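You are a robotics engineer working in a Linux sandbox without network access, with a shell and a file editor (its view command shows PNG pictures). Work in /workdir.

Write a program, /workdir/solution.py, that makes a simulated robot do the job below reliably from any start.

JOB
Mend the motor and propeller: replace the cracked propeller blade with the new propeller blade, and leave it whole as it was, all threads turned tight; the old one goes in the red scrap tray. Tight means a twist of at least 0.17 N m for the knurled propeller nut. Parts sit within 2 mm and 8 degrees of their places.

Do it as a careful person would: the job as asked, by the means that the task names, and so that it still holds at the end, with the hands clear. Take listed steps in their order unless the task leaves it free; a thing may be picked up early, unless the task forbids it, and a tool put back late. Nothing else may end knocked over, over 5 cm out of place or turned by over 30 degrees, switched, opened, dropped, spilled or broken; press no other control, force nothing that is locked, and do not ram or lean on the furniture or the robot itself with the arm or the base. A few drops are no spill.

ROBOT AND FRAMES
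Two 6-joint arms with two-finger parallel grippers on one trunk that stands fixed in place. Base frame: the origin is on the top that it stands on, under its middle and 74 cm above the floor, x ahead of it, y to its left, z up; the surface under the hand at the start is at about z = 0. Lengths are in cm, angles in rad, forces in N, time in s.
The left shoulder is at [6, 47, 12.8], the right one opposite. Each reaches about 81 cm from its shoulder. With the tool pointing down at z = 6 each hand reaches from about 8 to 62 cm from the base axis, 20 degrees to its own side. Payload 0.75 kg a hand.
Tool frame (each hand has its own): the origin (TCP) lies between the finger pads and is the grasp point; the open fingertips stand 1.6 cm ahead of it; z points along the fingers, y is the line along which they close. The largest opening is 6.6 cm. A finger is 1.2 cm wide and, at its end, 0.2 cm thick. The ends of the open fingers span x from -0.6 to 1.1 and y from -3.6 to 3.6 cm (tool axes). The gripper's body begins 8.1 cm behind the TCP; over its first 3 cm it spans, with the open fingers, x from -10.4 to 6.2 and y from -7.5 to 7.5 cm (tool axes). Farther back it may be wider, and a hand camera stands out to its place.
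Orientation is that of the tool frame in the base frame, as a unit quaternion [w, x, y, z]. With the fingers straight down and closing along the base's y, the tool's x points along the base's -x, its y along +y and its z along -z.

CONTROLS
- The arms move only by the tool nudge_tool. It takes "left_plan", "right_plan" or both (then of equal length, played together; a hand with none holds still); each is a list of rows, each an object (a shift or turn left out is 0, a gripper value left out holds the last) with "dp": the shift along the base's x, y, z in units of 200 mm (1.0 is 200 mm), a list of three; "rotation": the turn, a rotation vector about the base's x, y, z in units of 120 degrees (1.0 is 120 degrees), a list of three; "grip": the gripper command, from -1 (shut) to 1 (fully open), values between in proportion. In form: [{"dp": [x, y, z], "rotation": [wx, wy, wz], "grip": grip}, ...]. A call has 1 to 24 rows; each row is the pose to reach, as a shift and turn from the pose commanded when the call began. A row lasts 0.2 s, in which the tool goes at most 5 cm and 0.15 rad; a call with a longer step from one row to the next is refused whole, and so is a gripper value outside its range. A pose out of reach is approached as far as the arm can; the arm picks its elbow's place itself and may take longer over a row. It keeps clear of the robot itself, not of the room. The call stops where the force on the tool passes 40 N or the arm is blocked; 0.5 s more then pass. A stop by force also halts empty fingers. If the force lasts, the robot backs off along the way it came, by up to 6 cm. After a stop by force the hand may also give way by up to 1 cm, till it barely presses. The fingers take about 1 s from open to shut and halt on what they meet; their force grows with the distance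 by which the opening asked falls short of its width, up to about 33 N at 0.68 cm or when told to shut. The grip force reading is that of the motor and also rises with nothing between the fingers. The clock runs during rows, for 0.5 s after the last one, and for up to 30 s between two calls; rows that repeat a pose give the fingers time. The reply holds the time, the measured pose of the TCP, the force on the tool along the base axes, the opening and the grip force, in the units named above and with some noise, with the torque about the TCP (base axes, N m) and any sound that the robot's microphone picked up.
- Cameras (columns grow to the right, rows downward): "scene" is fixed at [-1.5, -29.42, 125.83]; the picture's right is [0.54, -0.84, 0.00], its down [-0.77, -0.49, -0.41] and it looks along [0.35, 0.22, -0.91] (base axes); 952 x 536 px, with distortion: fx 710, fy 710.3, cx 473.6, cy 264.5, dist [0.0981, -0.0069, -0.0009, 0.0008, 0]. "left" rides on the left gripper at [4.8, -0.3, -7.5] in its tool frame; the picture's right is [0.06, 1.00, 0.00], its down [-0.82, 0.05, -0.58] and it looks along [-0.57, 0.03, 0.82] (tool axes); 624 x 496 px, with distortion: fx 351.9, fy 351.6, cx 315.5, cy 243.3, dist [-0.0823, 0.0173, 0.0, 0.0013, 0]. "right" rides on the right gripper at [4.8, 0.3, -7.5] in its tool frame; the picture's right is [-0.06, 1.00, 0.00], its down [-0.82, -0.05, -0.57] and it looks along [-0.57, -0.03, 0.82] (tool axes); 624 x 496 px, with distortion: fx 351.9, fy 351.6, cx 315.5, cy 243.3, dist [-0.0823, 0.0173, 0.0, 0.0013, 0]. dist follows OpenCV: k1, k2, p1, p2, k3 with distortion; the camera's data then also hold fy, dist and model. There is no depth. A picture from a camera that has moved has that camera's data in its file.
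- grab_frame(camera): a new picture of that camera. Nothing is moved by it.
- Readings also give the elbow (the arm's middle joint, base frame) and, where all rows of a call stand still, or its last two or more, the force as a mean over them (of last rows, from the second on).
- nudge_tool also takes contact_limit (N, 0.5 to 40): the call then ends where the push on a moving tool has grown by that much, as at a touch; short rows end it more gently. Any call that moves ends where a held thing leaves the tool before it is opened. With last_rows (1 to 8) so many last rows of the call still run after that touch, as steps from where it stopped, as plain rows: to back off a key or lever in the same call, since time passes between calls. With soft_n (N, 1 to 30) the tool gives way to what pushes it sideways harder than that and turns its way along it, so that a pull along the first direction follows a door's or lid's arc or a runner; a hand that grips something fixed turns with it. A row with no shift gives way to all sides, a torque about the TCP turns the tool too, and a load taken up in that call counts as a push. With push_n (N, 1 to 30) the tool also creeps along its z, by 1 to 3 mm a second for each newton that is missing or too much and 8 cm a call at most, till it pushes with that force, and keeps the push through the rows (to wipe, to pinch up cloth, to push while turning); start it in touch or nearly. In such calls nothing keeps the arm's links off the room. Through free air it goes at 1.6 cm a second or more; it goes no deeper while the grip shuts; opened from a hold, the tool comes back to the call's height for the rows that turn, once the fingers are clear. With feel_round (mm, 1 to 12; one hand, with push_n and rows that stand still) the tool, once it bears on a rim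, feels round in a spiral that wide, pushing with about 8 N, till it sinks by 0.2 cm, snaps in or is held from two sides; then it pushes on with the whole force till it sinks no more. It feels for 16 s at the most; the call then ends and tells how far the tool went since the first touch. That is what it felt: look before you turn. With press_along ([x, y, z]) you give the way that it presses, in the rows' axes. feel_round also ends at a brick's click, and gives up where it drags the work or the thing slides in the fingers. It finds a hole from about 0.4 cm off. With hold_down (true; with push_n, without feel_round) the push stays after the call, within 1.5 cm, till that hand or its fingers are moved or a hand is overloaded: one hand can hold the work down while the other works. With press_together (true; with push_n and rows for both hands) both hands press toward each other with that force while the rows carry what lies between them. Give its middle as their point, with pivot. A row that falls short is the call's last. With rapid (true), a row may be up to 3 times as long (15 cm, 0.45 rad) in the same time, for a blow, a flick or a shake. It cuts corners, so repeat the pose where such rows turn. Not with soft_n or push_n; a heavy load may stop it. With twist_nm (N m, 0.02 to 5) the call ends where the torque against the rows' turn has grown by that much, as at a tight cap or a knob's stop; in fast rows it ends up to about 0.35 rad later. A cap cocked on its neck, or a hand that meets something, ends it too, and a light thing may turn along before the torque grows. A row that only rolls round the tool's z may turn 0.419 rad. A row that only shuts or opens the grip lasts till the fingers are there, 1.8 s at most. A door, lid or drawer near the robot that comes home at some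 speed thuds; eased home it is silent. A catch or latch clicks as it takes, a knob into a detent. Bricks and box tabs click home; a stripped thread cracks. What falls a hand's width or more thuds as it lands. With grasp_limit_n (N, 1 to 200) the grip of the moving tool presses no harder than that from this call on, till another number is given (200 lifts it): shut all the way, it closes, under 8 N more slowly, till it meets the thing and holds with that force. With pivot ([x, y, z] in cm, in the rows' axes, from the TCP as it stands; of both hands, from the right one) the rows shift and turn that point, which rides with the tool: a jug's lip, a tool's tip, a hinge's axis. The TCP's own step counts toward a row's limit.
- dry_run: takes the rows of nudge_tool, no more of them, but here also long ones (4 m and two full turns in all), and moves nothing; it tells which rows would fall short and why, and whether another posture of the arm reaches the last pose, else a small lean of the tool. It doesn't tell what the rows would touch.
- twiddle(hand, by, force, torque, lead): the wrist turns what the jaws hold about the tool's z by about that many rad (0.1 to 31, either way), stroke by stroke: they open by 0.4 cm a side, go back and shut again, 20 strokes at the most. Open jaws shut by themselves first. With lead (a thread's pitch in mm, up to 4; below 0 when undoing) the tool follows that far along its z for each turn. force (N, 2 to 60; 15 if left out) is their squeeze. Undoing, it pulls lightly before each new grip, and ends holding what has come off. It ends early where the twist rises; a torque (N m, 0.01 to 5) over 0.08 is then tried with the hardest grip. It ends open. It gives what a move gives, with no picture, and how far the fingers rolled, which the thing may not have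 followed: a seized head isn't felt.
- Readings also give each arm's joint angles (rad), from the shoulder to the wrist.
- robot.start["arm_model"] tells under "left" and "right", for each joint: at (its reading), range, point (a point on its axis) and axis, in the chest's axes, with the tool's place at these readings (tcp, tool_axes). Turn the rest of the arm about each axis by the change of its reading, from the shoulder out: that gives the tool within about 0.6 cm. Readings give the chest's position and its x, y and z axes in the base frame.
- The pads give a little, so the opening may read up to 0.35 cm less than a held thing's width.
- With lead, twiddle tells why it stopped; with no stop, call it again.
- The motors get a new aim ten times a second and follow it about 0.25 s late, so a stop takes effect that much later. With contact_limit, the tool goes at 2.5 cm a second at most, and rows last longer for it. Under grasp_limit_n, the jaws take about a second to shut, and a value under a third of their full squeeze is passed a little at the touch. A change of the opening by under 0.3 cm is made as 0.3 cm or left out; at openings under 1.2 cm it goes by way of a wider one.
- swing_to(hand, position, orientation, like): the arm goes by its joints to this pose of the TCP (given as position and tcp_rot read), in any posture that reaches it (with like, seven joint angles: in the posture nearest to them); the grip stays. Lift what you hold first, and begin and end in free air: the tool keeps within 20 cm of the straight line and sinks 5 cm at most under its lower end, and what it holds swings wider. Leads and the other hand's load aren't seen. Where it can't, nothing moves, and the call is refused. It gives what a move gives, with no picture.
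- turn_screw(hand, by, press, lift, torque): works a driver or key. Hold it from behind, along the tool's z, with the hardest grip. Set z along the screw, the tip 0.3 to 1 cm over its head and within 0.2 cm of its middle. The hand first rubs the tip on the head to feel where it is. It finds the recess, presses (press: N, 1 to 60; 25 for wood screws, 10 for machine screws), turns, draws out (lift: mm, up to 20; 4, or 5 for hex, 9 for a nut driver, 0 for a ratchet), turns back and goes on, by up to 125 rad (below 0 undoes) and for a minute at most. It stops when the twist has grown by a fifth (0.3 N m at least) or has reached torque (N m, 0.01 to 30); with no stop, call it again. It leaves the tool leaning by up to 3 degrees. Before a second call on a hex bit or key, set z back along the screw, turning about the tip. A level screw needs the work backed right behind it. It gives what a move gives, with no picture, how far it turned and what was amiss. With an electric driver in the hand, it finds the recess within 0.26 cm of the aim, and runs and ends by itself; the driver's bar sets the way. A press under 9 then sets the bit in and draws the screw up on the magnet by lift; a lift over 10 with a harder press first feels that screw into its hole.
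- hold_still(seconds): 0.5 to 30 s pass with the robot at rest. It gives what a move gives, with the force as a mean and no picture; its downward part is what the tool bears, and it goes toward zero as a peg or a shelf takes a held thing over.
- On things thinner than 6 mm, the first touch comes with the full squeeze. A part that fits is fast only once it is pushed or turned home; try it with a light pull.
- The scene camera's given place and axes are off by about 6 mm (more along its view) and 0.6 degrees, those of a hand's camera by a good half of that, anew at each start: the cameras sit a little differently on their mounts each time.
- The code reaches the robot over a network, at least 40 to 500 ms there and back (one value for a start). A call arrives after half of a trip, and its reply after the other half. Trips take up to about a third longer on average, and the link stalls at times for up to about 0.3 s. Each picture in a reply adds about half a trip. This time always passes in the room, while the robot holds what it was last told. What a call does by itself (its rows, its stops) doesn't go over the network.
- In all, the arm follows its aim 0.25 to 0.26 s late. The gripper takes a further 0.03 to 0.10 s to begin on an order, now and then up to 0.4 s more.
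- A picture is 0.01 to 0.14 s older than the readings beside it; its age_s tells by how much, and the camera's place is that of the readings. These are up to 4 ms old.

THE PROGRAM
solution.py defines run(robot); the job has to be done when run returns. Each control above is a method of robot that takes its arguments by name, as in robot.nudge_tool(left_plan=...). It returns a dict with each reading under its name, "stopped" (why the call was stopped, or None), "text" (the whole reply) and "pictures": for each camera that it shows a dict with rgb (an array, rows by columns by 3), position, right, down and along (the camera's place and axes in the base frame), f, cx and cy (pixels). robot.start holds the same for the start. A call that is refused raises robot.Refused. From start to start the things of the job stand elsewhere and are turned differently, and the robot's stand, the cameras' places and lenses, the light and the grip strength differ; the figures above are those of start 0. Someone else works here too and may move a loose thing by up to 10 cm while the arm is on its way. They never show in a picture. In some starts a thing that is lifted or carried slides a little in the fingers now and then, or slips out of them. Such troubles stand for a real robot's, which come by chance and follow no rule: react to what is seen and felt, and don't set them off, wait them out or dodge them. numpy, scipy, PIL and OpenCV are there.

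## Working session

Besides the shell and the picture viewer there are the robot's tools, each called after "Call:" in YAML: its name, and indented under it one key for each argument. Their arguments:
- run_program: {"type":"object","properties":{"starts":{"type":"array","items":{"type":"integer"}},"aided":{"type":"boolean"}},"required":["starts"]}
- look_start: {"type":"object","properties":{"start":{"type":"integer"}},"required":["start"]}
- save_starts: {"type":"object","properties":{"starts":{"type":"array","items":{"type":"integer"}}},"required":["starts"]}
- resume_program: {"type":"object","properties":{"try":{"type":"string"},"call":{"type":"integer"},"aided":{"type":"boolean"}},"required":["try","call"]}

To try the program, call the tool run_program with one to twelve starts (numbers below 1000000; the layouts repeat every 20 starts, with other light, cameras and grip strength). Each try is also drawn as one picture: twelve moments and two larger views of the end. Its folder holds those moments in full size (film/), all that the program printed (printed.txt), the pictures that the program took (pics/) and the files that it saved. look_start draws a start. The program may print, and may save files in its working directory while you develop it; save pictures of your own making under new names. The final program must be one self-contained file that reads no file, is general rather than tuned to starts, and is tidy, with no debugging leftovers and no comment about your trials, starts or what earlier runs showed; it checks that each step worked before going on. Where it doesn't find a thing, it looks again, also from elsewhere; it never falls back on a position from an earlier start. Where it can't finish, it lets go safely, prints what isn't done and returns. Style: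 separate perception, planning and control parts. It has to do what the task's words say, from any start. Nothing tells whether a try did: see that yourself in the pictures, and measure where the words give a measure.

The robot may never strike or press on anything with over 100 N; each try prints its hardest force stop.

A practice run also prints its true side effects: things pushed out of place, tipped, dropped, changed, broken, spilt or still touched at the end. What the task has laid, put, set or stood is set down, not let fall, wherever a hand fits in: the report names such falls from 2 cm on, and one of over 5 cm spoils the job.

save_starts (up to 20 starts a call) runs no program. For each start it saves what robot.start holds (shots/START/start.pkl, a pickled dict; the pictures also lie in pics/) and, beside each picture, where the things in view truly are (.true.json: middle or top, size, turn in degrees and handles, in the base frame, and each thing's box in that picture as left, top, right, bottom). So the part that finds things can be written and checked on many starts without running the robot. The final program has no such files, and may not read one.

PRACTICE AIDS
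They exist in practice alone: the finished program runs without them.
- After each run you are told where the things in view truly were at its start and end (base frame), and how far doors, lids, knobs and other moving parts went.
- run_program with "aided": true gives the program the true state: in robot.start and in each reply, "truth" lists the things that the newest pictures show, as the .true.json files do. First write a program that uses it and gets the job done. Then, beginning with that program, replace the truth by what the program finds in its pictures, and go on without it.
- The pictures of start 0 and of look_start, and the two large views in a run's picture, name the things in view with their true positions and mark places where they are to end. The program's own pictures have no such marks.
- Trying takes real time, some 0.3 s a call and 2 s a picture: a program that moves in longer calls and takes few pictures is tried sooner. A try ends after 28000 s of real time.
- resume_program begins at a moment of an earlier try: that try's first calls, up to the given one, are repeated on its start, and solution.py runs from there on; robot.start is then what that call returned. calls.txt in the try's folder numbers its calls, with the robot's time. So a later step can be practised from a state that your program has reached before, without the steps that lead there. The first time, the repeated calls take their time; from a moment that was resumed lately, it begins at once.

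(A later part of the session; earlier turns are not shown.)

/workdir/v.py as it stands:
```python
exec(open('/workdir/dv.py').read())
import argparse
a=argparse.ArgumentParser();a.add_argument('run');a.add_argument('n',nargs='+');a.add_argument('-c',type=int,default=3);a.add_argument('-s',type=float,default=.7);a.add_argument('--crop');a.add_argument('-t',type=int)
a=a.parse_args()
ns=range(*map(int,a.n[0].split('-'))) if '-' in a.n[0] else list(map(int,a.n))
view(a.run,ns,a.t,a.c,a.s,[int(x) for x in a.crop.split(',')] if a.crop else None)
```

```bash
cd /workdir; cat src/e_job.py
```

```text
# ---------------------------------------------------------------------------
# The job
# ---------------------------------------------------------------------------
class Job(Bench):
    """The steps of the repair; each can be begun again after a mishap."""
    WORK_YAW = 60 * DEG                 # the right hand's yaw at the middle of its wrist's range
    ROOT_GRASPS = [(out, 0.52, dip * DEG, turned) for turned in (0, np.pi) for out in (0.33, 0.75)
                   for dip in (92, 84, 100, 76, 108, 68, 116, 60, 124)]
    FITTING_GRASP = (0.6, 0.42, 103 * DEG)

    def __init__(self, robot):
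        super().__init__(robot)
        self.shaft = SHAFT_TOP * UP     # the middle of the shaft's end
        self.hub = None                 # the hub's pose, once it lies bare
        self.first_slot = None          # the cracked blade's bearing at the beginning
        self.nut_turn = THREAD_TURN     # how far the nut is screwed on
        self.nut_higher = 0.0           # how much higher it was last seen than that makes it
        self.pressing = None            # the force with which the left hand bears down, while it is at the motor

    def steps(self):
        return [('find the motor', self.get_bearings),
                ('find the scrap tray', self.find_tray),
                ('bring the new blade within reach of the right hand', self.bring_blade),
                ('turn the cracked blade away from the left hand', self.present_blade),
                ('hold the bell', self.hold_bell),
                ('take off the spinner', lambda: self.take_off(SPINNER)),
                ('take off the nut', self.unscrew),
                ('take off the washer', lambda: self.take_off(WASHER)),
                ('take off the back plate', lambda: self.take_off(BACK_PLATE)),
                ('take off the hub plate', lambda: self.take_off(HUB_PLATE)),
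                ('hold the hub down', self.hold_hub),
                ('scrap the cracked blade', self.scrap_blade),
                ('fit the new blade', self.fit_blade),
                ('let go of the hub', self.let_go),
                ('put on the hub plate', lambda: self.put_on(HUB_PLATE)),
                ('put on the back plate', lambda: self.put_on(BACK_PLATE)),
                ('put on the washer', lambda: self.put_on(WASHER)),
                ('hold the bell again', self.hold_bell),
                ('screw the nut tight', self.screw_on),
                ('let go of the bell', self.let_go),
                ('turn the propeller back', self.turn_back),
                ('put on the spinner', self.press_spinner),
                ('straighten the blades', self.straighten_blades),
                ('take the left hand away', lambda: self.withdraw(self.left)),
                ('take the right hand away', lambda: self.withdraw(self.right))]

    def attempt(self, step, tries=4):
        for _ in range(tries):
            try:
                return step()
            except Mishap as mishap:
                print(f'Trying again: {mishap}.')
                self.attempt(self.recover, tries - 1)
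        raise Unfinished('it keeps going wrong')

    def recover(self):
        """Frees the hands after a mishap, and looks for what one of them has lost."""
        if self.pressing is not None:
            self.press(self.pressing)
        for hand in (self.left, self.right):
            if hand.carries:
                self.put_aside(hand)
            elif hand.thing:
                thing, place = hand.thing, hand.carried.carry([hand.thing.middle, 0, 0])
                hand.grip(thing.opening)
                hand.rise(4, width=OPEN)
                if not self.fell_into_place(hand, thing, place):
                    self.retrieve(hand, thing, place)

    def fell_into_place(self, hand, thing, place):
        """Whether a part that was lost over the motor has come to rest on its pin or on the shaft."""
        if isinstance(thing, Blade):
            return self.layout.gap and thing.is_at(hand.look(), self.on_pin(0))
        if np.linalg.norm(place[:2]) > 3 or self.find_on_motor(thing, self.nut_foot if thing is NUT else thing.seat) is None:
            return False
        self.layout.motor_top = max(self.layout.motor_top, thing.seat + thing.height)
        return True

    def retrieve(self, hand, thing, place):
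        """Looks for a lost thing; a blade whose root cannot be got at is drawn out into the open."""
        for _ in range(2):
            self.search(hand, thing, place)
            if not isinstance(thing, Blade) or self.layout.lies_free(hand, thing):
                return
            self.layout.places.pop(thing, None)
            if not self.search(hand, BLADE_END, place, views=6):
                break
            with suppress(NoRoom):
                self.drag_free(hand)
            place = self.layout.places.pop(BLADE_END).p
        self.search(hand, thing, place)

    def put_aside(self, hand):
        if hand.thing is OLD_BLADE:
            return self.lay_in_tray()
        if hand is self.right and hand.thing is NEW_BLADE:
            return self.set_down(hand, self.layout.store(hand, self.FITTING_GRASP))
        turned = self.facing(hand.thing)[0] - bearing(-hand.pose.R[:, 0]) if isinstance(hand.thing, Disc) else 0
        return self.set_down(hand, self.layout.parking(hand, hand.carried.yaw + turned))

    def give_up(self):
        """Sets down what the hands hold and takes them away."""
        for hand in (self.right, self.left):
            try:
                if hand is self.left and self.pressing is not None:
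                    self.let_go()
                elif hand.thing:
                    self.put_aside(hand)
                else:
                    hand.grip(min(hand.width + 1.5, OPEN))
                self.withdraw(hand)
            except (Unfinished, Mishap, hand.robot.Refused) as trouble:
                print(f'The {hand.side} hand stays where it is: {trouble}.')

    # -- getting ready --------------------------------------------------------
    def find_tray(self):
        if self.see(self.right, TRAY, level([5, -10, 0]), 22) is None:
            self.withdraw(self.left)
            self.find(self.right, TRAY, np.array([8.0, -12, 0]))

    def bring_blade(self):
        """The new blade goes from the left hand to the right one, which lays it ready on its own side."""
        if NEW_BLADE not in self.layout.places:
            self.withdraw(self.right)
            self.find(self.left, NEW_BLADE, np.array([4.0, 18, 0]))
        for _ in range(3):
            if self.lift_blade() is self.right:
                return self.put_aside(self.right)
            self.set_down(self.left, self.layout.hand_over(self.left, self.ROOT_GRASPS[0]))
        raise Unfinished('the right hand cannot get to the new blade')

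    def lift_blade(self):
        """Lifts the new blade, with the right hand if that hardly has to lean for it; returns the hand that has it."""
        for hand, grasps in ((self.right, self.ROOT_GRASPS[:3]), (self.left, self.ROOT_GRASPS), (self.right, self.ROOT_GRASPS)):
            self.withdraw(hand.other)
            with suppress(NoRoom):
                self.pick(hand, NEW_BLADE, grasps)
                return hand
        raise Unfinished('neither hand can get to the new blade')

    def look_down(self, find, outline):
        """What `find` makes of the whole propeller from above."""
        for yaw in self.WORK_YAW + np.array([0, -15, 15, -120]) * DEG:
            self.travel(self.right, pinching(20.5 * UP - 3 * heading(yaw), tool_facing(yaw)), width=OPEN)
            found = find(self.right.look(outline, (25, 12, 6, 3, 3)))
            if found is not None:
                return found
        raise Unfinished('the blades cannot be made out')

    def present_blade(self):
        wanted = bearing(-self.left.shoulder)
        self.first_slot = self.layout.slot = self.look_down(find_cracked, fresh_rig_outline)
        self.turn_rotor(wanted, 10 * DEG, fresh_rig_outline)

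    def turn_back(self):
        self.turn_rotor(self.first_slot, 5 * DEG, rig_outline)

    def turn_rotor(self, slot, tolerance, outline):
        """Turns the propeller till the blade in question has this bearing."""
        for allowed in (1, 1, 2, 3, 3):
            blades = self.look_down(find_blades, outline)
            self.layout.slot = wrapped(min(blades, key=lambda blade: abs(wrapped(blade - self.layout.slot))))
            angle = wrapped(slot - self.layout.slot)
            if abs(angle) < allowed * tolerance:
                return
            self.lead_round(angle)
        raise Unfinished('the propeller does not turn')

    def lead_round(self, angle):
        """Leads the propeller round with one blade loosely between the fingers."""
        hand = self.right
        first = min(self.layout.blades, key=lambda blade: abs(wrapped(blade + angle / 2 - bearing(hand.shoulder))))
        self.travel(hand, astride(first, 5.8, 2.5), width=FORK)
        hand.look()
        if self.straddle(hand, astride(first, 5.8, -1.3)):
            hand.grip(3.0)
            slack = np.sign(angle) * 10 * DEG   # of the blade between the fingers and in its slot
            turns = np.linspace(0, angle + slack, int(abs(angle) / 0.05) + 4)
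            hand.trace([astride(first + turned, 5.8, -1.5) for turned in turns])
            hand.grip(FORK)
            self.layout.slot += angle
        hand.rise(4)

    @staticmethod
    def straddle(hand, tool):
        """Lowers the open fingers on both sides of a blade to this pose; returns False if they meet it on their way."""
        hand.settle(tool.shifted(1.9 * UP), across=0.15, upright=0.3)
        hand.ease(tool.p, 0.3, 4.5)
        return hand.pose.p[2] < tool.p[2] + 0.2

    # -- the left hand's holds ------------------------------------------------
    def by_bell(self, out, z, dip):
        """A pose of the left hand that points at the motor through the nearest gap between the blades."""
        straight = bearing(self.left.shoulder)
        gaps = wrapped(self.layout.slot + np.array([60, 180, 300]) * DEG - straight)
        side = straight + np.clip(min(gaps, key=abs), -12 * DEG, 12 * DEG)
        return Pose(out * heading(side) + z * UP, tool_facing(side - np.pi, dip * DEG))

    def by_shaft(self, out, z):
        """A pose of the left hand, nearly level, with the lower corners of its fingertips at this place."""
        place, R = self.by_bell(out, z, 15)
        return Pose(place - R @ CORNER, R)

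    def press(self, force):
        self.pressing = force
        self.left.bear_down(force)

    def hold_bell(self):
        hand = self.left
        self.let_go()
        self.withdraw(self.right)
        hand.swing(self.by_bell(10, 20, 80))
        hand.look(reaches=(25, 12, 6, 3, 3))
        hand.swing(self.by_bell(8, 16, 55), width=5.8)
        hand.look(bell_outline, (20, 12, 6, 3, 3))
        hand.swing(self.by_bell(7.5, 8.3, 14))
        self.pressing = 0
        for _ in range(3):
            hand.look(bell_outline)
            hand.settle(self.by_bell(4.2, 6.35, 12), across=0.2, upright=0.2)
            hand.look(bell_outline)
            hand.settle(self.by_bell(1.15, 6.3, 12), across=0.1, upright=0.15)
            hand.grip(0)
            if abs(hand.width - BELL_WIDTH) < 0.25:
                return self.press(17)
            hand.grip(5.8)
            hand.move(self.by_bell(5.8, 6.55, 12), step=1.5)
        raise Unfinished('the left hand gets no hold on the bell')

    def hold_hub(self):
        """The left hand goes from the bell to the shaft, and grips it right above the hub and the sound blades' roots."""
        hand = self.left
        hand.bear_down(0)
        hand.grip(5.8)
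        hand.move(self.by_bell(5.8, 6.35, 12), step=1.5)
        hand.grip(2.0)
        hand.settle(self.by_shaft(4.2, 10.9), across=0.3, upright=0.3)
        hand.look(bell_outline)
        hand.settle(self.by_shaft(1.5, 10.9), across=0.2, upright=0.2)
        hand.look(bell_outline)
        hand.settle(self.by_shaft(-0.08, 10.8), across=0.12, upright=0.2)
        hand.grip(1.3)
        hand.settle(self.by_shaft(-0.08, 10.15), across=0.15, upright=0.15, step=0.3, tries=3)
        hand.bear_down(8)
        hand.grip(0)
        if abs(hand.width - SHAFT_WIDTH) > 0.25:
            raise Unfinished('the left hand gets no hold on the shaft')
        self.press(12)

    def let_go(self):
        """The left hand, if it is at the motor, leaves it the way it came."""
        hand = self.left
        if self.pressing is None:
            return
        self.withdraw(self.right)
        hand.bear_down(0)
        hand.grip(min(hand.width + 1.5, OPEN))
        self.pressing = None
        if hand.pose.p[2] > HUB_TOP:
            hand.rise(0.8, step=0.3)
        z = hand.pose.p[2]
        for out in (4, 8, 12):
            hand.move(self.by_bell(out, z + 0.1 * out, 14), step=1.5, learn=False)
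        hand.swing(self.by_bell(12, 17, 55))
        hand.swing(self.by_bell(14, 20, 80))
        self.withdraw(hand)

    # -- taking apart ---------------------------------------------------------
    def facing(self, part):
        """The hand's yaw and dip for a part: upright for those that are turned or pressed."""
        return (self.WORK_YAW, 90 * DEG) if isinstance(part, Knob) else (self.layout.slot, 100 * DEG)

    def find_on_motor(self, part, foot):
        """Looks from above for a part on the shaft, with its foot at about this height; returns its pose or None."""
        hand, (yaw, dip) = self.right, self.facing(part)
        expected = level(at_height(self.shaft, foot))
        for turned in (0, 25 * DEG):
            above = level(at_height(self.shaft, self.layout.motor_top + 1.2))
            self.travel(hand, part.grasp(above, yaw + turned, dip), width=part.opening)
            picture = hand.look()
            pose = locate(picture, part.outline, expected, 0.4)
            if part.is_at(picture, pose):
                return level(fit_pose(picture, part.outline, pose, (0.15, 0.15, 0.1, 0.5, 0.5, 0.01))[0].p)
        return None

    def expect_on_motor(self, part, foot):
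        pose = self.find_on_motor(part, foot)
        if pose is None:
            raise Unfinished(f'the {part.name} is not to be seen on the motor')
        return pose

    def take_off(self, part):
        if part in self.layout.places:
            return
        hand, pose = self.right, self.expect_on_motor(part, part.seat)
        hand.settle(part.grasp(pose, *self.facing(part)))
        self.clasp(part)
        self.park(part, hand.pose.inverse() @ pose)

    def clasp(self, part):
        """Shuts the right hand on a part on the shaft."""
        hand = self.right
        hand.grip(0)
        if not holds(hand, part):
            hand.grip(part.opening)
            hand.rise(part.height + 2.0)
            raise Mishap(f'the fingers have missed the {part.name}')

    def park(self, part, held):
        """Draws a clasped part off the shaft and sets it on the board."""
        hand = self.right
        hand.thing, hand.held = part, held
        hand.move(hand.pose.shifted((SHAFT_TOP + 1.5 - hand.carried.p[2]) * UP), step=0.6)
        self.layout.motor_top = SHAFT_TOP + 0.1
        self.put_aside(hand)

    @property
    def nut_foot(self):
        return NUT.seat + THREAD_LEAD * np.clip(THREAD_TURN - self.nut_turn, 0, THREAD_TURN)

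    def find_nut(self, yaw):
        """Finds the nut on the shaft and turns the open hand over it to this yaw."""
        hand, nut = self.right, self.expect_on_motor(NUT, self.nut_foot)
        self.shaft, self.nut_higher = at_height(nut.p, SHAFT_TOP), nut.p[2] - self.nut_foot
        hand.settle(NUT.grasp(level(at_height(self.shaft, 14.2)), self.WORK_YAW), across=0.2, upright=0.3)
        hand.roll(self.WORK_YAW - yaw)

    def clasp_nut(self, yaw, **options):
        nut = level(at_height(self.shaft, self.nut_foot + self.nut_higher))
        self.right.settle(NUT.grasp(nut, yaw, **options), across=0.12, upright=0.18)
        self.clasp(NUT)

    def park_nut(self):
        self.park(NUT, NUT.grasp(level(np.zeros(3)), 0).inverse())

    def unscrew(self):
        if NUT in self.layout.places:
            return
        hand, start = self.right, self.WORK_YAW - STROKE / 2
        self.find_nut(start)
        for _ in range(14):
            self.clasp_nut(start)
            hand.roll(-STROKE)
            self.nut_turn -= STROKE
            if self.nut_turn < 3 and self.comes_away(hand):
                return self.park_nut()
            hand.grip(3.8)
            hand.roll(STROKE)
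        raise Unfinished('the nut does not come off')

    @staticmethod
    def comes_away(hand):
        """Pulls lightly at what the hand holds; gives way again if that is fast."""
        aim, height = hand.aim, hand.pose.p[2]
        for pull in (0.9, 1.3, 1.7, 2.1):
            hand.play([aim.shifted(pull * UP)] * 2)
            if hand.force[2] < -11:
                break
            if hand.pose.p[2] - height > 0.9:
                return True
        hand.play([aim])
        return False

    # -- changing the blade ---------------------------------------------------
    def find_hub(self, picture):
        guess = self.hub or level(at_height(self.shaft, HUB_TOP), self.layout.slot)
        hub = fit_pose(picture, hub_outline, locate(picture, hub_outline, guess, 0.3, 10 * DEG), (0.2, 0.2, 0.03, 0.1, 0.1, 5))[0]
        self.hub, self.layout.slot = level(at_height(hub.p, HUB_TOP), hub.yaw), hub.yaw

    def on_pin(self, up, out=0.0):
        """The pose of a blade over the pin of the slot."""
        return self.hub @ level([PIN + out, 0, up])

    def scrap_blade(self):
        hand, places = self.right, self.layout.places
        scrapped = lambda: self.layout.in_tray(places[OLD_BLADE].carry(OLD_BLADE.body))
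        if OLD_BLADE not in places:
            self.draw_blade()
        elif not scrapped():
            self.pick(hand, OLD_BLADE, self.ROOT_GRASPS)
        if hand.thing:
            self.lay_in_tray()
        if self.see(hand, OLD_BLADE, places[OLD_BLADE], 3) is None:
            self.retrieve(hand, OLD_BLADE, places[OLD_BLADE].p)
        if OLD_BLADE in places and not scrapped():
            raise Mishap('the cracked blade does not lie in the tray')

    def lay_in_tray(self):
        hand = self.right
        for _ in range(4):
            tool = self.layout.scrapping(hand)
            self.travel(hand, tool.shifted(7 * UP))
            if TRAY.is_at(self.look_past(hand), self.layout.places[TRAY]):
                return self.set_down(hand, tool)
            self.find(hand, TRAY, self.layout.places[TRAY].p)
        raise Unfinished('the scrap tray is not where it seemed to be')

    def draw_blade(self):
        """Lifts the cracked blade off its pin by its neck; the hand leans with the twist, or the foil would roll over."""
        hand = self.right

        def at_neck(back):
            R = tool_facing(0, 100 * DEG)
            return self.hub @ Pose(np.array([2.25, 0, -0.36]), Blade.TWIST) @ Pose((back - 0.85) * UP - R @ CORNER, R)
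        self.hub = level(at_height(self.shaft, HUB_TOP), self.layout.slot)
        self.travel(hand, at_neck(5.3), width=2.6)
        self.find_hub(hand.look())
        hand.settle(at_neck(2.4), across=0.2, upright=0.3)
        self.find_hub(hand.look())
        hand.settle(at_neck(0), across=0.09, upright=0.15)
        hand.grip(0)
        if not 0.9 < hand.width < 1.7:
            hand.grip(2.6)
            hand.move(at_neck(3))
            raise Mishap('the fingers have missed the cracked blade')
        drooping = self.on_pin(0.05) @ Pose(np.zeros(3), turn([0, 4 * DEG, 0]))
        hand.thing, hand.held, self.layout.gap = OLD_BLADE, hand.pose.inverse() @ drooping, True
        for up in (0.05, 0.5, 1.2):
            hand.settle(self.on_pin(up) @ hand.held.inverse(), step=0.3, tries=3)
            hand.look()
        hand.move(hand.pose.shifted(4.5 * UP))
        hand.held = hand.held @ Pose(np.zeros(3), Blade.TWIST)

    def fetch_blade(self):
        """The right hand lifts the new blade, which is laid ready again if it has been moved to an awkward place."""
        try:
            self.pick(self.right, NEW_BLADE, [self.FITTING_GRASP])
        except NoRoom:
            self.let_go()
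            self.bring_blade()
            self.pick(self.right, NEW_BLADE, [self.FITTING_GRASP])

    def fit_blade(self):
        hand = self.right
        if NEW_BLADE in self.layout.places:
            self.fetch_blade()
            self.lay_on_pin()
        self.layout.gap = False
        over_pin = lambda up: pinching(self.on_pin(up).p, tool_facing(self.hub.yaw, 102 * DEG))
        self.travel(hand, over_pin(2.5))
        hand.grip(0)
        hand.settle(over_pin(1.1), across=0.12, upright=0.2)
        hand.ease(over_pin(-0.05).p, 0.12, 5)
        seated = hand.pinch[2] < HUB_TOP + 0.45
        hand.rise(4)
        hand.grip(NEW_BLADE.opening)
        if not (seated and NEW_BLADE.is_at(hand.look(), self.on_pin(0))):
            raise Unfinished('the new blade does not sit in its slot')

    def lay_on_pin(self):
        hand = self.right
        aim = lambda *place: self.on_pin(*place) @ hand.held.inverse()
        self.travel(hand, aim(4.5, 2.5))
        self.find_hub(hand.look())
        for out in PROBES:
            hand.settle(aim(1.6, 1.3), across=0.2, upright=0.3)
            picture = hand.look()
            self.find_hub(picture)
            blade = locate(picture, Blade.root_outline, hand.carried, 0.3)
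            hand.held = hand.pose.inverse() @ fit_pose(picture, NEW_BLADE.outline, blade, (0.2, 0.2, 0.05, 1, 3, 2))[0]
            hand.settle(aim(1.4, out), across=0.12, upright=0.2)
            if hand.ease(aim(0.52, out).p, 0.08) or hand.carried.p[2] < HUB_TOP + 0.62:
                hand.grip(1.6)
                return hand.rise(1.5)
            hand.move(aim(1.6, out), step=0.4, learn=False)
        raise Mishap('the new blade does not go onto its pin')

    # -- building up ----------------------------------------------------------
    def fetch(self, part):
        yaw, dip = self.facing(part)
        self.pick(self.right, part, [(yaw + turned, dip) for turned in sorted(np.arange(-180, 180, 15) * DEG, key=abs)])

    def upright(self, foot, yaw, ahead=0.0):
        """The right hand's pose, facing this way, that holds its part upright over the shaft with its foot at this height."""
        tool = self.right.held.inverse()
        return level(at_height(self.shaft + ahead * heading(yaw), foot), yaw - bearing(-tool.R[:, 0])) @ tool

    def check_held(self, picture):
        """Corrects the pose of the part in the right hand from a picture."""
        hand, outline = self.right, self.right.thing.outline
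        pose = fit_pose(picture, outline, locate(picture, outline, hand.carried, 0.3), (0.2, 0.2, 0.05, 1, 1, 0.01))[0]
        hand.held = hand.pose.inverse() @ pose

    def find_shaft(self, picture):
        shaft = locate(picture, shaft_outline, level(self.shaft), 0.35)
        shaft, agreeing = fit_pose(picture, shaft_outline, shaft, (0.2, 0.2, 0.01, 0.1, 0.1, 0.01))
        if agreeing[0] > 0.5:
            self.shaft = at_height(shaft.p, SHAFT_TOP)

    def thread(self, part, yaw):
        """Fetches a part and brings its bore onto the shaft's end."""
        hand, aside = self.right, part.radius + 0.7
        self.fetch(part)
        self.travel(hand, self.upright(SHAFT_TOP + 1.7, yaw, aside))
        for ahead in PROBES:
            hand.settle(self.upright(SHAFT_TOP + 0.8, yaw, aside), across=0.25, upright=0.3)
            picture = hand.look()
            self.find_shaft(picture)
            self.check_held(picture)
            hand.settle(self.upright(SHAFT_TOP + 0.7, yaw, ahead), across=0.12, upright=0.2)
            hand.ease(self.upright(SHAFT_TOP - 0.5, yaw, ahead).p, 0.08)
            if hand.carried.p[2] < SHAFT_TOP - (0.1 if part is NUT else 0.3):
                return
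            hand.move(self.upright(SHAFT_TOP + 0.9, yaw, ahead), step=0.4, learn=False)
        raise Mishap(f'the {part.name} does not go onto the shaft')

    def put_on(self, part):
        hand = self.right
        if part in self.layout.places:
            self.thread(part, self.layout.slot)
            for _ in range(3):
                hand.ease(hand.pose.p + (part.seat - 0.4 - hand.carried.p[2]) * UP, 0.2)
                if hand.carried.p[2] < part.seat + 0.7:
                    break
            hand.grip(part.opening)
            hand.rise(SHAFT_TOP + 1.5 - hand.pinch[2])
        if self.expect_on_motor(part, part.seat).p[2] > part.seat + 0.3:
            raise Unfinished(f'the {part.name} does not go down onto its seat')

    def screw_on(self):
        hand, start = self.right, self.WORK_YAW + STROKE / 2
        if NUT in self.layout.places:
            self.thread(NUT, start)
            self.nut_turn = 0.0
            self.run_on()
        self.find_nut(start)
        for _ in range(14):
            self.clasp_nut(start)
            if not self.run_on():
                break
            hand.roll(-STROKE)
        self.tighten()
        if self.nut_turn < THREAD_TURN - 8:
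            self.unscrew()
            raise Mishap('the nut has bound short of its seat')

    def run_on(self):
        """Turns the held nut on by a stroke and lets go of it; returns False if it has begun to bind."""
        hand, first = self.right, self.right.q[5]
        free = hand.roll(STROKE, twist_nm=0.1)
        if free and self.nut_turn < 3 and self.comes_away(hand):
            self.park_nut()
            raise Mishap('the nut has not caught the thread')
        self.nut_turn += hand.q[5] - first
        hand.grip(3.8)
        if not free:
            self.press(self.pressing)
        return free

    def tighten(self):
        """Gives the nut its last turn in small steps, with the middle of the pads on it."""
        hand = self.right
        self.find_nut(self.WORK_YAW)
        self.clasp_nut(self.WORK_YAW, inset=PINCH[0])
        for _ in range(12):
            hand.roll(0.1)
            self.nut_turn += 0.1
            tight = hand.moment[2] > TIGHT
            if tight or hand.width < NUT.width - 0.12:
                break
        hand.grip(3.8)
        hand.rise(3)
        if not tight:
            raise Mishap('the nut is not tight yet')

    def press_spinner(self):
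        hand = self.right
        if SPINNER in self.layout.places:
            self.fetch(SPINNER)
        else:
            pose = self.expect_on_motor(SPINNER, SPINNER.seat)
            hand.settle(SPINNER.grasp(pose, self.WORK_YAW))
            self.clasp(SPINNER)
            hand.thing, hand.held = SPINNER, hand.pose.inverse() @ pose
        yaw = self.WORK_YAW + wrapped(self.layout.slot - self.hub.yaw)
        aim = lambda foot, ahead=0.0: self.upright(foot, yaw, ahead)
        for ahead in PROBES:
            self.travel(hand, aim(SHAFT_TOP + 2))
            self.check_held(hand.look())
            hand.settle(aim(SPINNER.seat + 1.3, ahead), across=0.12, upright=0.2)
            hand.ease(aim(SPINNER.seat - 0.5, ahead).p, 0.1)
            if hand.carried.p[2] < SPINNER.seat + 0.45:
                if not hand.heard:
                    hand.ease(aim(SPINNER.seat - 0.5, ahead).p, 0.4, 32)
                if hand.heard:
                    break
            hand.bear_down(0)
        else:
            raise Mishap('the spinner does not snap on')
        self.layout.motor_top = SPINNER.seat + SPINNER.height
        hand.bear_down(0)
        hand.grip(OPEN)
        hand.rise(6.5)
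        self.expect_on_motor(SPINNER, SPINNER.seat)

    def straighten_blades(self):
        """The blades have play in their slots; each is brought back into line by the hand that is nearer to it."""
        blades = self.first_slot + np.array([0, 120, 240]) * DEG
        for hand in (self.right, self.left):
            for blade in blades:
                if (hand.shoulder - hand.other.shoulder) @ heading(blade) > 0:
                    self.withdraw(hand.other)
                    self.straighten(hand, blade)

    def straighten(self, hand, blade):
        """Closes the fingers loosely on a blade, with their middle at this bearing, till it is seen to point that way."""
        lead = 0.0
        for attempt in range(3):
            self.travel(hand, astride(blade, 9.2, 2.5), width=FORK)
            seen = find_blade_line(hand.look(), blade)
            if seen is None:
                self.withdraw(self.left)
                self.turn_back()
                raise Mishap('a blade is not where it was at first')
            axis, aside = seen
            if abs(aside) < 0.08:
                return
            lead -= np.clip(aside, -0.15, 0.15) * (attempt > 0)
            beside = lambda shift: astride(blade, 9.2, -1.3).shifted(axis + shift * heading(blade + np.pi / 2))
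            if self.straddle(hand, beside(aside)):
                hand.settle(beside(lead), across=0.08, upright=0.3)
                hand.grip(2.1)
                hand.grip(FORK)
            hand.rise(4)
```

```bash
cd /workdir; python3 v.py 077 340-400 -t 195; grep -n "" runs/077_start195/log.txt | sed -n '/#353/,/#392/p' | cut -c1-220 | head -120
```

```text
(no output)
```

```bash
cd /workdir; cat src/b3_things.py src/a_dims.py; cat v.py dv.py
```

```text
# ---------------------------------------------------------------------------
# Perception: the things
# ---------------------------------------------------------------------------
def ring(inner, outer):
    return np.vstack([circle(radius, 0, 36)[:-1] for radius in np.linspace(inner, outer, 4)])


class Disc:
    """A turned part; its origin is the middle of its foot.

    seat is the foot's height on the motor, profile its (radius, height) pairs, bite the fingertips' height on it.
    Of the fingers' openings, narrowest is the least of a good hold and gone that at which the part is lost.
    least is the poorest match of colours that counts as a find.
    """
    origin = 0.0
    middle = 0.0
    yaws = [0.0]
    leeway = (0.3, 0.3, 0.03, 0.2, 0.2, 0.01)

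    def __init__(self, name, colour, seat, profile, bore, bite, width):
        self.name, self.colour, self.seat, self.profile = name, colour, seat, profile
        self.bore, self.bite, self.width = bore, bite, width
        self.radius, self.height = profile[0][0], profile[-1][1]
        self.narrowest, self.gone, self.opening = 0.88 * width - 0.03, 0.6 * width, min(width + 2.0, OPEN)
        self.least = 0.45 if self.radius > 2 else 0.55
        self.face = min(self.height, 2.0)
        self.marks = [(ring(bore + 0.12, self.radius - 0.15), colour), (ring(self.radius + 0.4, self.radius + 1.0), is_floor)]
        if bore:
            self.marks.append((ring(0, bore - 0.2), lambda tone: 1 - 0.7 * colour(tone)))
        self.body = np.vstack([circle(self.radius, self.height, 12), [[0, 0, self.height]]])

    def outline(self, eye):
        spacing = 0.08 * self.radius
        edges = [silhouette(self.profile, eye, spacing)]
        if self.bore:
            edges.append(along(circle(self.bore, self.height), 0.1))
        return [(*edge, any_edge) for edge in edges]

    def is_at(self, picture, pose):
        return picture.share(pose.carry(ring(self.bore + 0.15, self.radius - 0.15) + self.face * UP), self.colour) > 0.5

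    def grasp(self, pose, yaw, dip):
        return pinching(pose.p + self.bite * UP, tool_facing(yaw, dip))


class Knob(Disc):
    """A part that is held close to the tool's axis, so that a roll of the wrist turns it in place."""

    def grasp(self, pose, yaw, dip=90 * DEG, inset=0.1):
        """The axis runs along the pads' edge; inset is how far from it, toward their middle, the part is held."""
        return Pose(pose.p + (self.bite + PINCH[2]) * UP + inset * heading(yaw), tool_facing(yaw, dip))


class Blade:
    """A propeller blade; its origin is the upper end of the hole in its root, x points to the tip."""
    SHAPE = ((1.2, 0.55), (2.3, 0.73), (4.5, 1.09), (6.9, 1.0), (8.4, 0.9), (9.15, 0.78), (10.15, 0.3))
    TWIST = turn([22 * DEG, 0, 0])      # of the foil at its neck
    origin = 0.87
    middle = 3.5
    height = 1.0
    narrowest, gone, width = 0.88, EMPTY, 1.03
    face = 0.5
    least = 0.4
    yaws = np.arange(0, 360, 4) * DEG
    leeway = (0.3, 0.3, 0.03, 0.2, 0.5, 3)
    opening = 2.8

    def __init__(self, name):
        self.name = name
        side = np.array([[x, -y, -0.36] for x, y in self.SHAPE])
        self.shape = np.vstack([side, side[::-1] * [1, -1, 1]])
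        self.body = along(np.vstack([[-0.6, -0.55, 0], self.shape * [1, 1, 0], [-0.6, 0.55, 0]]), 1.0)[0]
        strip = lambda start, end, *sides: np.array([[x, y, 0] for x in np.linspace(start, end, 24) for y in sides])
        self.marks = [(strip(-0.3, 8.7, -0.3, 0.3), is_black), (strip(9.3, 9.9, -0.2, 0.2), is_yellow),
                      (np.vstack([strip(0, 10, -1.8, 1.8), strip(-1.5, -1.0, 0), strip(10.7, 11.2, 0)]), is_floor)]

    @staticmethod
    def root_outline(eye):
        return [(*along(oblong(1.75, 1.1, 0, 0.275), 0.1, 0.15), any_edge),
                (*along(oblong(0.42, 0.42, 0), 0.05, 0.1), any_edge)]

    def outline(self, eye):
        tip = self.shape[self.shape[:, 0] >= self.SHAPE[-3][0]]
        points, directions = along(self.shape, 0.25)
        foil = (points[:, 0] > 2) & (points[:, 0] < tip[0, 0] - 0.2)
        return self.root_outline(eye) + [(points[foil], directions[foil], darker_edge),
                                         (*along(np.vstack([tip, tip[:1]]), 0.15, 0.1), edge_of(is_yellow))]

    def is_at(self, picture, pose):
        """Whether the yellow tip shows where it should for a blade that has play on its pin and droops."""
        tips = [(pose @ level(-1.2 * UP, yaw * DEG)).carry(self.marks[1][0]) for yaw in (-4, 0, 4)]
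        return any(picture.share(tip, is_yellow) > 0.5 for tip in tips)

    @staticmethod
    def grasp(pose, out, below, dip, turned=0.0):
        return pinching(pose.p + out * heading(pose.yaw) - below * UP, tool_facing(pose.yaw + turned, dip))


class BladeEnd(Blade):
    """The outer half of a blade, which is near the floor even where the root has come to lie on something."""
    OUT = 6.3                           # how far its origin is from the blade's own
    ROOT = level([-OUT, 0, 0])
    middle = 1.0
    height = 2.5
    width = 1.8
    opening = 3.2

    def __init__(self):
        super().__init__('end of the blade')
        self.body = self.ROOT.carry(self.body)
        self.marks = [(self.ROOT.carry(points[points[:, 0] > 5]), colour) for points, colour in self.marks]

    def outline(self, eye):
        return [(self.ROOT.carry(points[points[:, 0] > 5]), directions[points[:, 0] > 5], test)
                for points, directions, test in super().outline(eye)[-2:]]


class Tray:
    """The scrap tray; its origin is the middle of its foot, x runs along it."""
    name = 'scrap tray'
    LENGTH, WIDTH, FLOOR = 14.5, 8.5, 0.4
    origin = 0.0
    middle = 0.0
    face = 2.2
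    least = 0.55
    yaws = np.arange(0, 180, 4) * DEG
    leeway = (0.5, 0.5, 0.03, 0.2, 0.2, 4)

    def __init__(self):
        rim = lambda extra: along(oblong(self.LENGTH + 2 * extra, self.WIDTH + 2 * extra, self.face), 0.5)[0]
        self.body = rim(0)
        self.marks = [(np.vstack([rim(-0.5), rim(-1.2)]), is_red), (rim(0.9), lambda tone: 1 - is_red(tone))]

    def outline(self, eye):
        points, directions = along(oblong(self.LENGTH, self.WIDTH, self.face), 0.3, 1.0)
        far = ((eye - points) * np.cross(directions, UP)).sum(1) < 0.5
        return [(points[far], directions[far], edge_of(is_red))]

    def is_at(self, picture, pose):
        return all(picture.share(pose.carry(points), colour) > 0.7 for points, colour in self.marks)


SPINNER = Knob('spinner', is_orange, 10.85, ((2.47, 0), (2.47, 0.8), (2.4, 1.6), (2.22, 2.4), (1.95, 3.1), (1.63, 3.7),
                                             (1.26, 4.2), (0.88, 4.6), (0.55, 4.85), (0.05, 5.0)), 0, 0.5, 4.9)
NUT = Knob('nut', is_steel, 12.0, ((1.23, 0), (1.23, 1.1)), 0.455, 0.15, 2.35)
WASHER = Disc('washer', is_brass, 11.4, ((0.88, 0), (0.88, 0.6)), 0.45, 0.1, 1.6)
BACK_PLATE = Disc('back plate', is_white, 10.5, ((2.5, 0), (2.5, 0.4), (2.1, 0.9)), 0.42, 0.0, 4.88)
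HUB_PLATE = Disc('hub plate', is_blue, 9.8, ((2.2, 0), (2.2, 0.7)), 0.44, 0.2, 4.28)
OLD_BLADE, NEW_BLADE, BLADE_END, TRAY = Blade('cracked blade'), Blade('new blade'), BladeEnd(), Tray()


def spot(picture, thing, middle, half, foot):
    """The pose within ±half of `middle` where the picture's colours match the thing best, and how well (0 to 1)."""
    size = max(np.linalg.norm(points[:, :2], axis=1).max() for points, _ in thing.marks)
    cell = np.clip(size / 14, 0.1, 0.25)
    reach = int(size / cell) + 1
    points, tone, shown = picture.plan_view(at_height(middle, foot + thing.face), half + reach * cell, cell)
    shown = (shown & (points[..., 0] < BOARD[1] + 2.5)).astype(np.float32)
    layers = [(colour(tone) * shown).astype(np.float32) for _, colour in thing.marks]
    best = 0, None
    for yaw in thing.yaws:
        score = 1
        for (marks, _), layer in zip(thing.marks, layers):
            columns, rows = np.round((marks @ yawed(yaw).T)[:, :2] / cell).astype(int).T + reach
            kernel = np.zeros((2 * reach + 1,) * 2, np.float32)
            np.add.at(kernel, (rows, columns), 1 / len(marks))
            mean = lambda values: cv2.filter2D(values, -1, kernel)[reach:-reach, reach:-reach]
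            seen = mean(shown)
            score = score * mean(layer) / np.maximum(seen, 0.6) * (0.9 + 0.1 * seen)
        if score.max() > best[0]:
            place = points[reach:-reach, reach:-reach].reshape(-1, 3)[score.argmax()]
            best = score.max(), level(at_height(place, foot + thing.origin), yaw)
    return best


def locate(picture, outline, pose, span, yaw_span=0.0):
    """The level shift and turn of `pose`, within ±span and ±yaw_span, at which the picture shows the outline best."""
    edges = outline(pose.inverse().carry(picture.camera.p))
    pixel = np.linalg.norm(picture.camera.p - pose.p) / picture.focal[0]
    size = max(np.abs(points[:, :2]).max() for points, _, _ in edges)
    grid = lambda span, step: np.linspace(-span, span, 2 * int(np.ceil(span / step)) + 1)
    shifts = np.stack(np.meshgrid(grid(span, 1.5 * pixel), grid(span, 1.5 * pixel), [0.0]), -1).reshape(-1, 3)
    best = -1, pose
    for yaw in grid(yaw_span, 2 * pixel / size):
        R, score = yawed(yaw) @ pose.R, 0
        for points, directions, test in edges:
            points = pose.p + points @ R.T
            normals = unit(picture.project(points + 1e-3 * directions @ R.T) - picture.project(points))[:, ::-1] * [-1, 1]
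            pixels = picture.project(points + shifts[:, None])
            inner, outer = (picture.tone(picture.colours(pixels + k * normals)) for k in (-1.5, 1.5))
            liking = test(inner, outer) * (1 + ramp(np.linalg.norm(inner - outer, axis=0), 0, 1))
            score = score + (liking * picture.shows(pixels)).sum(1) / np.sqrt(len(points))
        if score.max() > best[0]:
            best = score.max(), Pose(pose.p + shifts[score.argmax()], R)
    return best[1]


def fit_pose(picture, outline, pose, leeway, reaches=(4, 3, 2)):
    """A thing's pose from its outline, starting from `pose`; leeway is in cm and degrees, in the thing's axes."""
    leeway = np.array(leeway) * np.repeat([1, DEG], 3)
    moved = lambda x: pose @ Pose(leeway[:3] * x[:3], turn(leeway[3:] * x[3:]))
    x, _, agreeing = fit_outline(picture, outline, lambda x: moved(x).inverse() @ picture.camera, 6, reaches)
    return moved(x), agreeing


def find_lying(picture, thing, guess, half, floor_under):
    """The pose of a lying thing within ±half of `guess`, or None; floor_under(thing, pose) is the height it lies at."""
    floor = floor_under(thing, guess)
    score, pose = spot(picture, thing, guess.p, half, floor)
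    if pose is not None and floor_under(thing, pose) != floor:
        score, pose = spot(picture, thing, pose.p, 3, floor_under(thing, pose))
    if score < thing.least:
        return None
    pose = locate(picture, thing.outline, pose, 0.4, 3 * DEG * (len(thing.yaws) > 1))
    pose = fit_pose(picture, thing.outline, pose, thing.leeway)[0]
    return level(pose.p, pose.yaw)


def find_blade_line(picture, angle):
    """The foot of the whole propeller's axis, and how far a blade's outer half lies to the left of this bearing from it.

    None where the blade's yellow tip does not show near that line.
    """
    spinner = locate(picture, SPINNER.outline, level(SPINNER.seat * UP), 0.4)
    axis = at_height(fit_pose(picture, SPINNER.outline, spinner, (0.15, 0.15, 0.1, 0.5, 0.5, 0.01))[0].p, 0)
    line = level(axis, angle) @ level([PIN + BladeEnd.OUT, 0, HUB_TOP - 0.1])
    end = locate(picture, BLADE_END.outline, line, 0.9, 4 * DEG)
    end = fit_pose(picture, BLADE_END.outline, end, (0.2, 0.2, 0.1, 2, 1, 2))[0]
    tip = end.carry(BLADE_END.marks[1][0] - 0.36 * UP)
    return (axis, (line.inverse() @ end).p[1]) if picture.share(tip, is_yellow) > 0.5 else None


def hub_outline(eye):
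    """Rim, slot walls and pins; the origin lies on the axis at the hub's top, x runs along a slot."""
    rim = circle(2.15, -0.03, 180)
    edges = [along(rim[10:51], 0.15), along(rim[130:171], 0.15)]
    edges += [along([[0.37, 0.64, 0], [2.1, 0.64, 0]], 0.1, 0.15), along([[2.1, -0.64, 0], [0.37, -0.64, 0]], 0.1, 0.15)]
    pins = [along(circle(0.135, 0) + PIN * heading(k * 120 * DEG), 0.04) for k in range(3)]
    return [(*edge, any_edge) for edge in edges] + [(*edge, lighter_edge) for edge in pins]


def shaft_outline(eye):
    """The shaft's flat end; the origin is its middle."""
    return [(*along(circle(0.305, 0), 0.05), any_edge)]


# ---------------------------------------------------------------------------
# Dimensions
# ---------------------------------------------------------------------------
FINGER = np.array([[-1.574, 0.403, -2.5], [-0.101, -0.017, 1.472], [0.875, 0.032, 1.602], [1.551, 1.775, -2.0]])
PINCH = np.array([0.33, 0.0, 1.55])     # the middle between the fingertips, in the tool frame
CORNER = FINGER[2] * [1, 0, 1]          # the same for their corners on the camera's side
EMPTY, OPEN = 0.07, 6.6                 # the fingers' openings with nothing between them
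FORK = 4.4                              # the opening with which they go down on both sides of a blade
BOARD = (-13.0, 21.0, 28.0)             # near edge, far edge, half width
BOARD_TOP = 1.2
BELL_WIDTH, SHAFT_WIDTH = 4.1, 0.7      # as the fingers read them
HUB_TOP = 9.8
SHAFT_TOP = 13.0
PIN = 1.36                              # a blade pin's distance from the axis
THREAD_LEAD = 0.15 / (2 * np.pi)        # cm a radian
THREAD_TURN = 38.0                      # how far the nut turns from the shaft's end to its seat
STROKE = 5.2                            # how far the wrist turns the nut at a time
TIGHT = 0.31                            # N m at the wrist: the nut's 0.17 with room for friction and noise
PROBES = (0, 0, 0.08, -0.08, 0.16, -0.16)   # shifts along the line of sight at which a fit is tried


def pinching(point, R):
    """The tool's pose with the middle between the fingertips at `point`."""
    return Pose(point - R @ PINCH, R)


exec(open('/workdir/dv.py').read())
import argparse
a=argparse.ArgumentParser();a.add_argument('run');a.add_argument('n',nargs='+');a.add_argument('-c',type=int,default=3);a.add_argument('-s',type=float,default=.7);a.add_argument('--crop');a.add_argument('-t',type=int)
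a=a.parse_args()
ns=range(*map(int,a.n[0].split('-'))) if '-' in a.n[0] else list(map(int,a.n))
view(a.run,ns,a.t,a.c,a.s,[int(x) for x in a.crop.split(',')] if a.crop else None)
import sys,glob,pickle,json,os
os.chdir('/workdir')
for _f in sorted(glob.glob('src/[a-z]*.py')): exec(compile(open(_f).read(),_f,'exec'))
from mont import mont
from plot import plot
np.set_printoptions(suppress=True,linewidth=220,precision=2)
def draw(pic,edges,cam=None,im=None,col=(0,255,0),k=1):
    im=cv2.resize(pic.rgb[...,::-1].astype(np.uint8),None,fx=k,fy=k,interpolation=cv2.INTER_CUBIC) if im is None else im
    eye,ax=cam or pic.camera
    for e in edges:
        for u in pic.pixels((e[0]-eye)@ax):
            if np.all(np.abs(u)<5000): cv2.circle(im,tuple(np.round(((u+0.5)*k-0.5)*16).astype(int)),12,col,-1,cv2.LINE_AA,4)
    return im
def old(path,side):
    pic,rep,mnt,dp,dR=pickle.load(open(path,'rb')); P=Picture(pic); g=given_mount(side)
    Rr=P.R@g[1].T; pr=P.p-Rr@g[0]; Rt=dR@Rr
    P.R=Rt@mnt[0]; P.p=pr+dp+Rt@mnt[1]-[33,-1.5,0]; return P
def free(P,outline=None,reaches=(25,12,6,3,3),s=(0.5,0.03)):
    p0,R0=P.p.copy(),P.R.copy()
    cam=lambda x:(p0+s[0]*x[:3],turn(s[1]*x[3:])@R0)
    x,C,a=fit_outline(P,outline or rig_outline,cam,6,reaches); P.p,P.R=cam(x); return x,C,a
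def load(path):
    d=pickle.load(open(path,'rb')); P=object.__new__(Picture); P.__dict__.update(d); P.rgb=P.rgb.astype(np.float32); P.__dict__.setdefault('clear',np.ones(P.rgb.shape[:2],bool))
    if 'p' in d: P.camera=Pose(d['p'],d['R']); fingers(P)
    return P
def sheet(paths,cols=3,scale=1.0,crop=None,out='tmp/m.png'):
    ims=[]
    for f in paths:
        im=load(f).rgb[...,::-1].astype(np.uint8)
        if crop: im=im[crop[1]:crop[3],crop[0]:crop[2]]
        im=cv2.resize(np.ascontiguousarray(im),None,fx=scale,fy=scale,interpolation=cv2.INTER_CUBIC if scale>1 else cv2.INTER_AREA)
        cv2.putText(im,os.path.basename(f)[:-4],(4,14),cv2.FONT_HERSHEY_SIMPLEX,0.5,(0,255,0),1); ims.append(im)
    mont(ims,out,cols)
def planimg(P,mid,half,k=100,gamma=0.7,grid=0.5):
    pts,_,_=P.plan_view(np.array(mid,float),half,1/k); im=P.colours(P.project(pts))[::-1,:,::-1]; im=np.ascontiguousarray((255*(im/255)**gamma).astype(np.uint8))
    n=im.shape[0]
    for g in np.arange(-20,20,grid):
        for h in np.arange(-20,20,grid):
            x=(g-mid[0]+half)*k;y=n-1-(h-mid[1]+half)*k
            if 0<=x<n and 0<=y<n: cv2.circle(im,(int(round(x)),int(round(y))),2 if g%1==0 and h%1==0 else 1,(0,0,255) if g==0 or h==0 else (0,255,0),-1)
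    return im
def L(run,name): return load(glob.glob(f'runs/{run}*/{name}.pkl')[0])
def drawp(P,outline,pose,im=None,col=(0,255,0),k=2):
    cam=pose.inverse()@P.camera; return draw(P,outline(cam.p),cam,im,col,k)
def cropat(P,im,pt,h,k=2):
    u=((P.project(np.array(pt,float))+.5)*k).astype(int); im=np.pad(im,((h,h),(h,h),(0,0))); u=np.clip(u,0,np.array(im.shape[1::-1])-2*h); return np.ascontiguousarray(im[u[1]:u[1]+2*h,u[0]:u[0]+2*h])
def ypr(R): return Rotation.from_matrix(R).as_euler('ZYX',degrees=True)
def fingers(P):
    T=Pose(*P.tool)
    for s in (1,-1):
        pts=np.vstack([FINGER,FINGER[1:3]+[0,0.2,0],[[-1.6,1.3,-2.9],[1.6,4.5,-2.5],[-1.5,6,-3]]])
        P.hide(T.p+(pts*[1,s,1]+[0,s*P.width/2,0])@T.R.T)
def looks(run,start=None):
    d=glob.glob(f'runs/{run}_start{"*" if start is None else start}')[0]; out={}
    with open(d+'/looks.pkl','rb') as f:
        while True:
            try: m=pickle.load(f)
            except EOFError: break
            m['dir']=d; out[m['n']]=m
    files=sorted([f for f in glob.glob(d+'/pics/*.png') if not os.path.basename(f).startswith('000')],key=lambda f:int(os.path.basename(f).split('_')[0]))
    for i,m in enumerate(out.values()): m['file']=files[m['k']-1] if 'k' in m else files[i+len(files)-len(out)]
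    return out
def pic(m,hide=True):
    P=object.__new__(Picture); P.__dict__.update(m); P.camera=Pose(*m['camera'])
    P.rgb=cv2.imread(m['file'])[...,::-1].astype(np.float32); P.clear=np.ones(P.rgb.shape[:2],bool)
    if hide:
        for c in finger_bodies(m['width']): P.hide(Pose(*m['tool']).carry(c))
    return P
def view(run,ns,start=None,cols=3,scale=0.7,crop=None,fn=None):
    A=looks(run,start); ims=[]
    for n in (ns if not isinstance(ns,range) else [n for n in A if n in ns]):
        P=pic(A[n]); im=P.rgb[...,::-1].astype(np.uint8) if fn is None else fn(P)
        if crop: im=im[crop[1]:crop[3],crop[0]:crop[2]]
        im=cv2.resize(np.ascontiguousarray(im),None,fx=scale,fy=scale,interpolation=cv2.INTER_CUBIC if scale>1 else cv2.INTER_AREA)
        cv2.putText(im,str(n),(4,14),cv2.FONT_HERSHEY_SIMPLEX,0.5,(0,255,0),1); ims.append(im)
    mont(ims,'tmp/m.png',cols)
```

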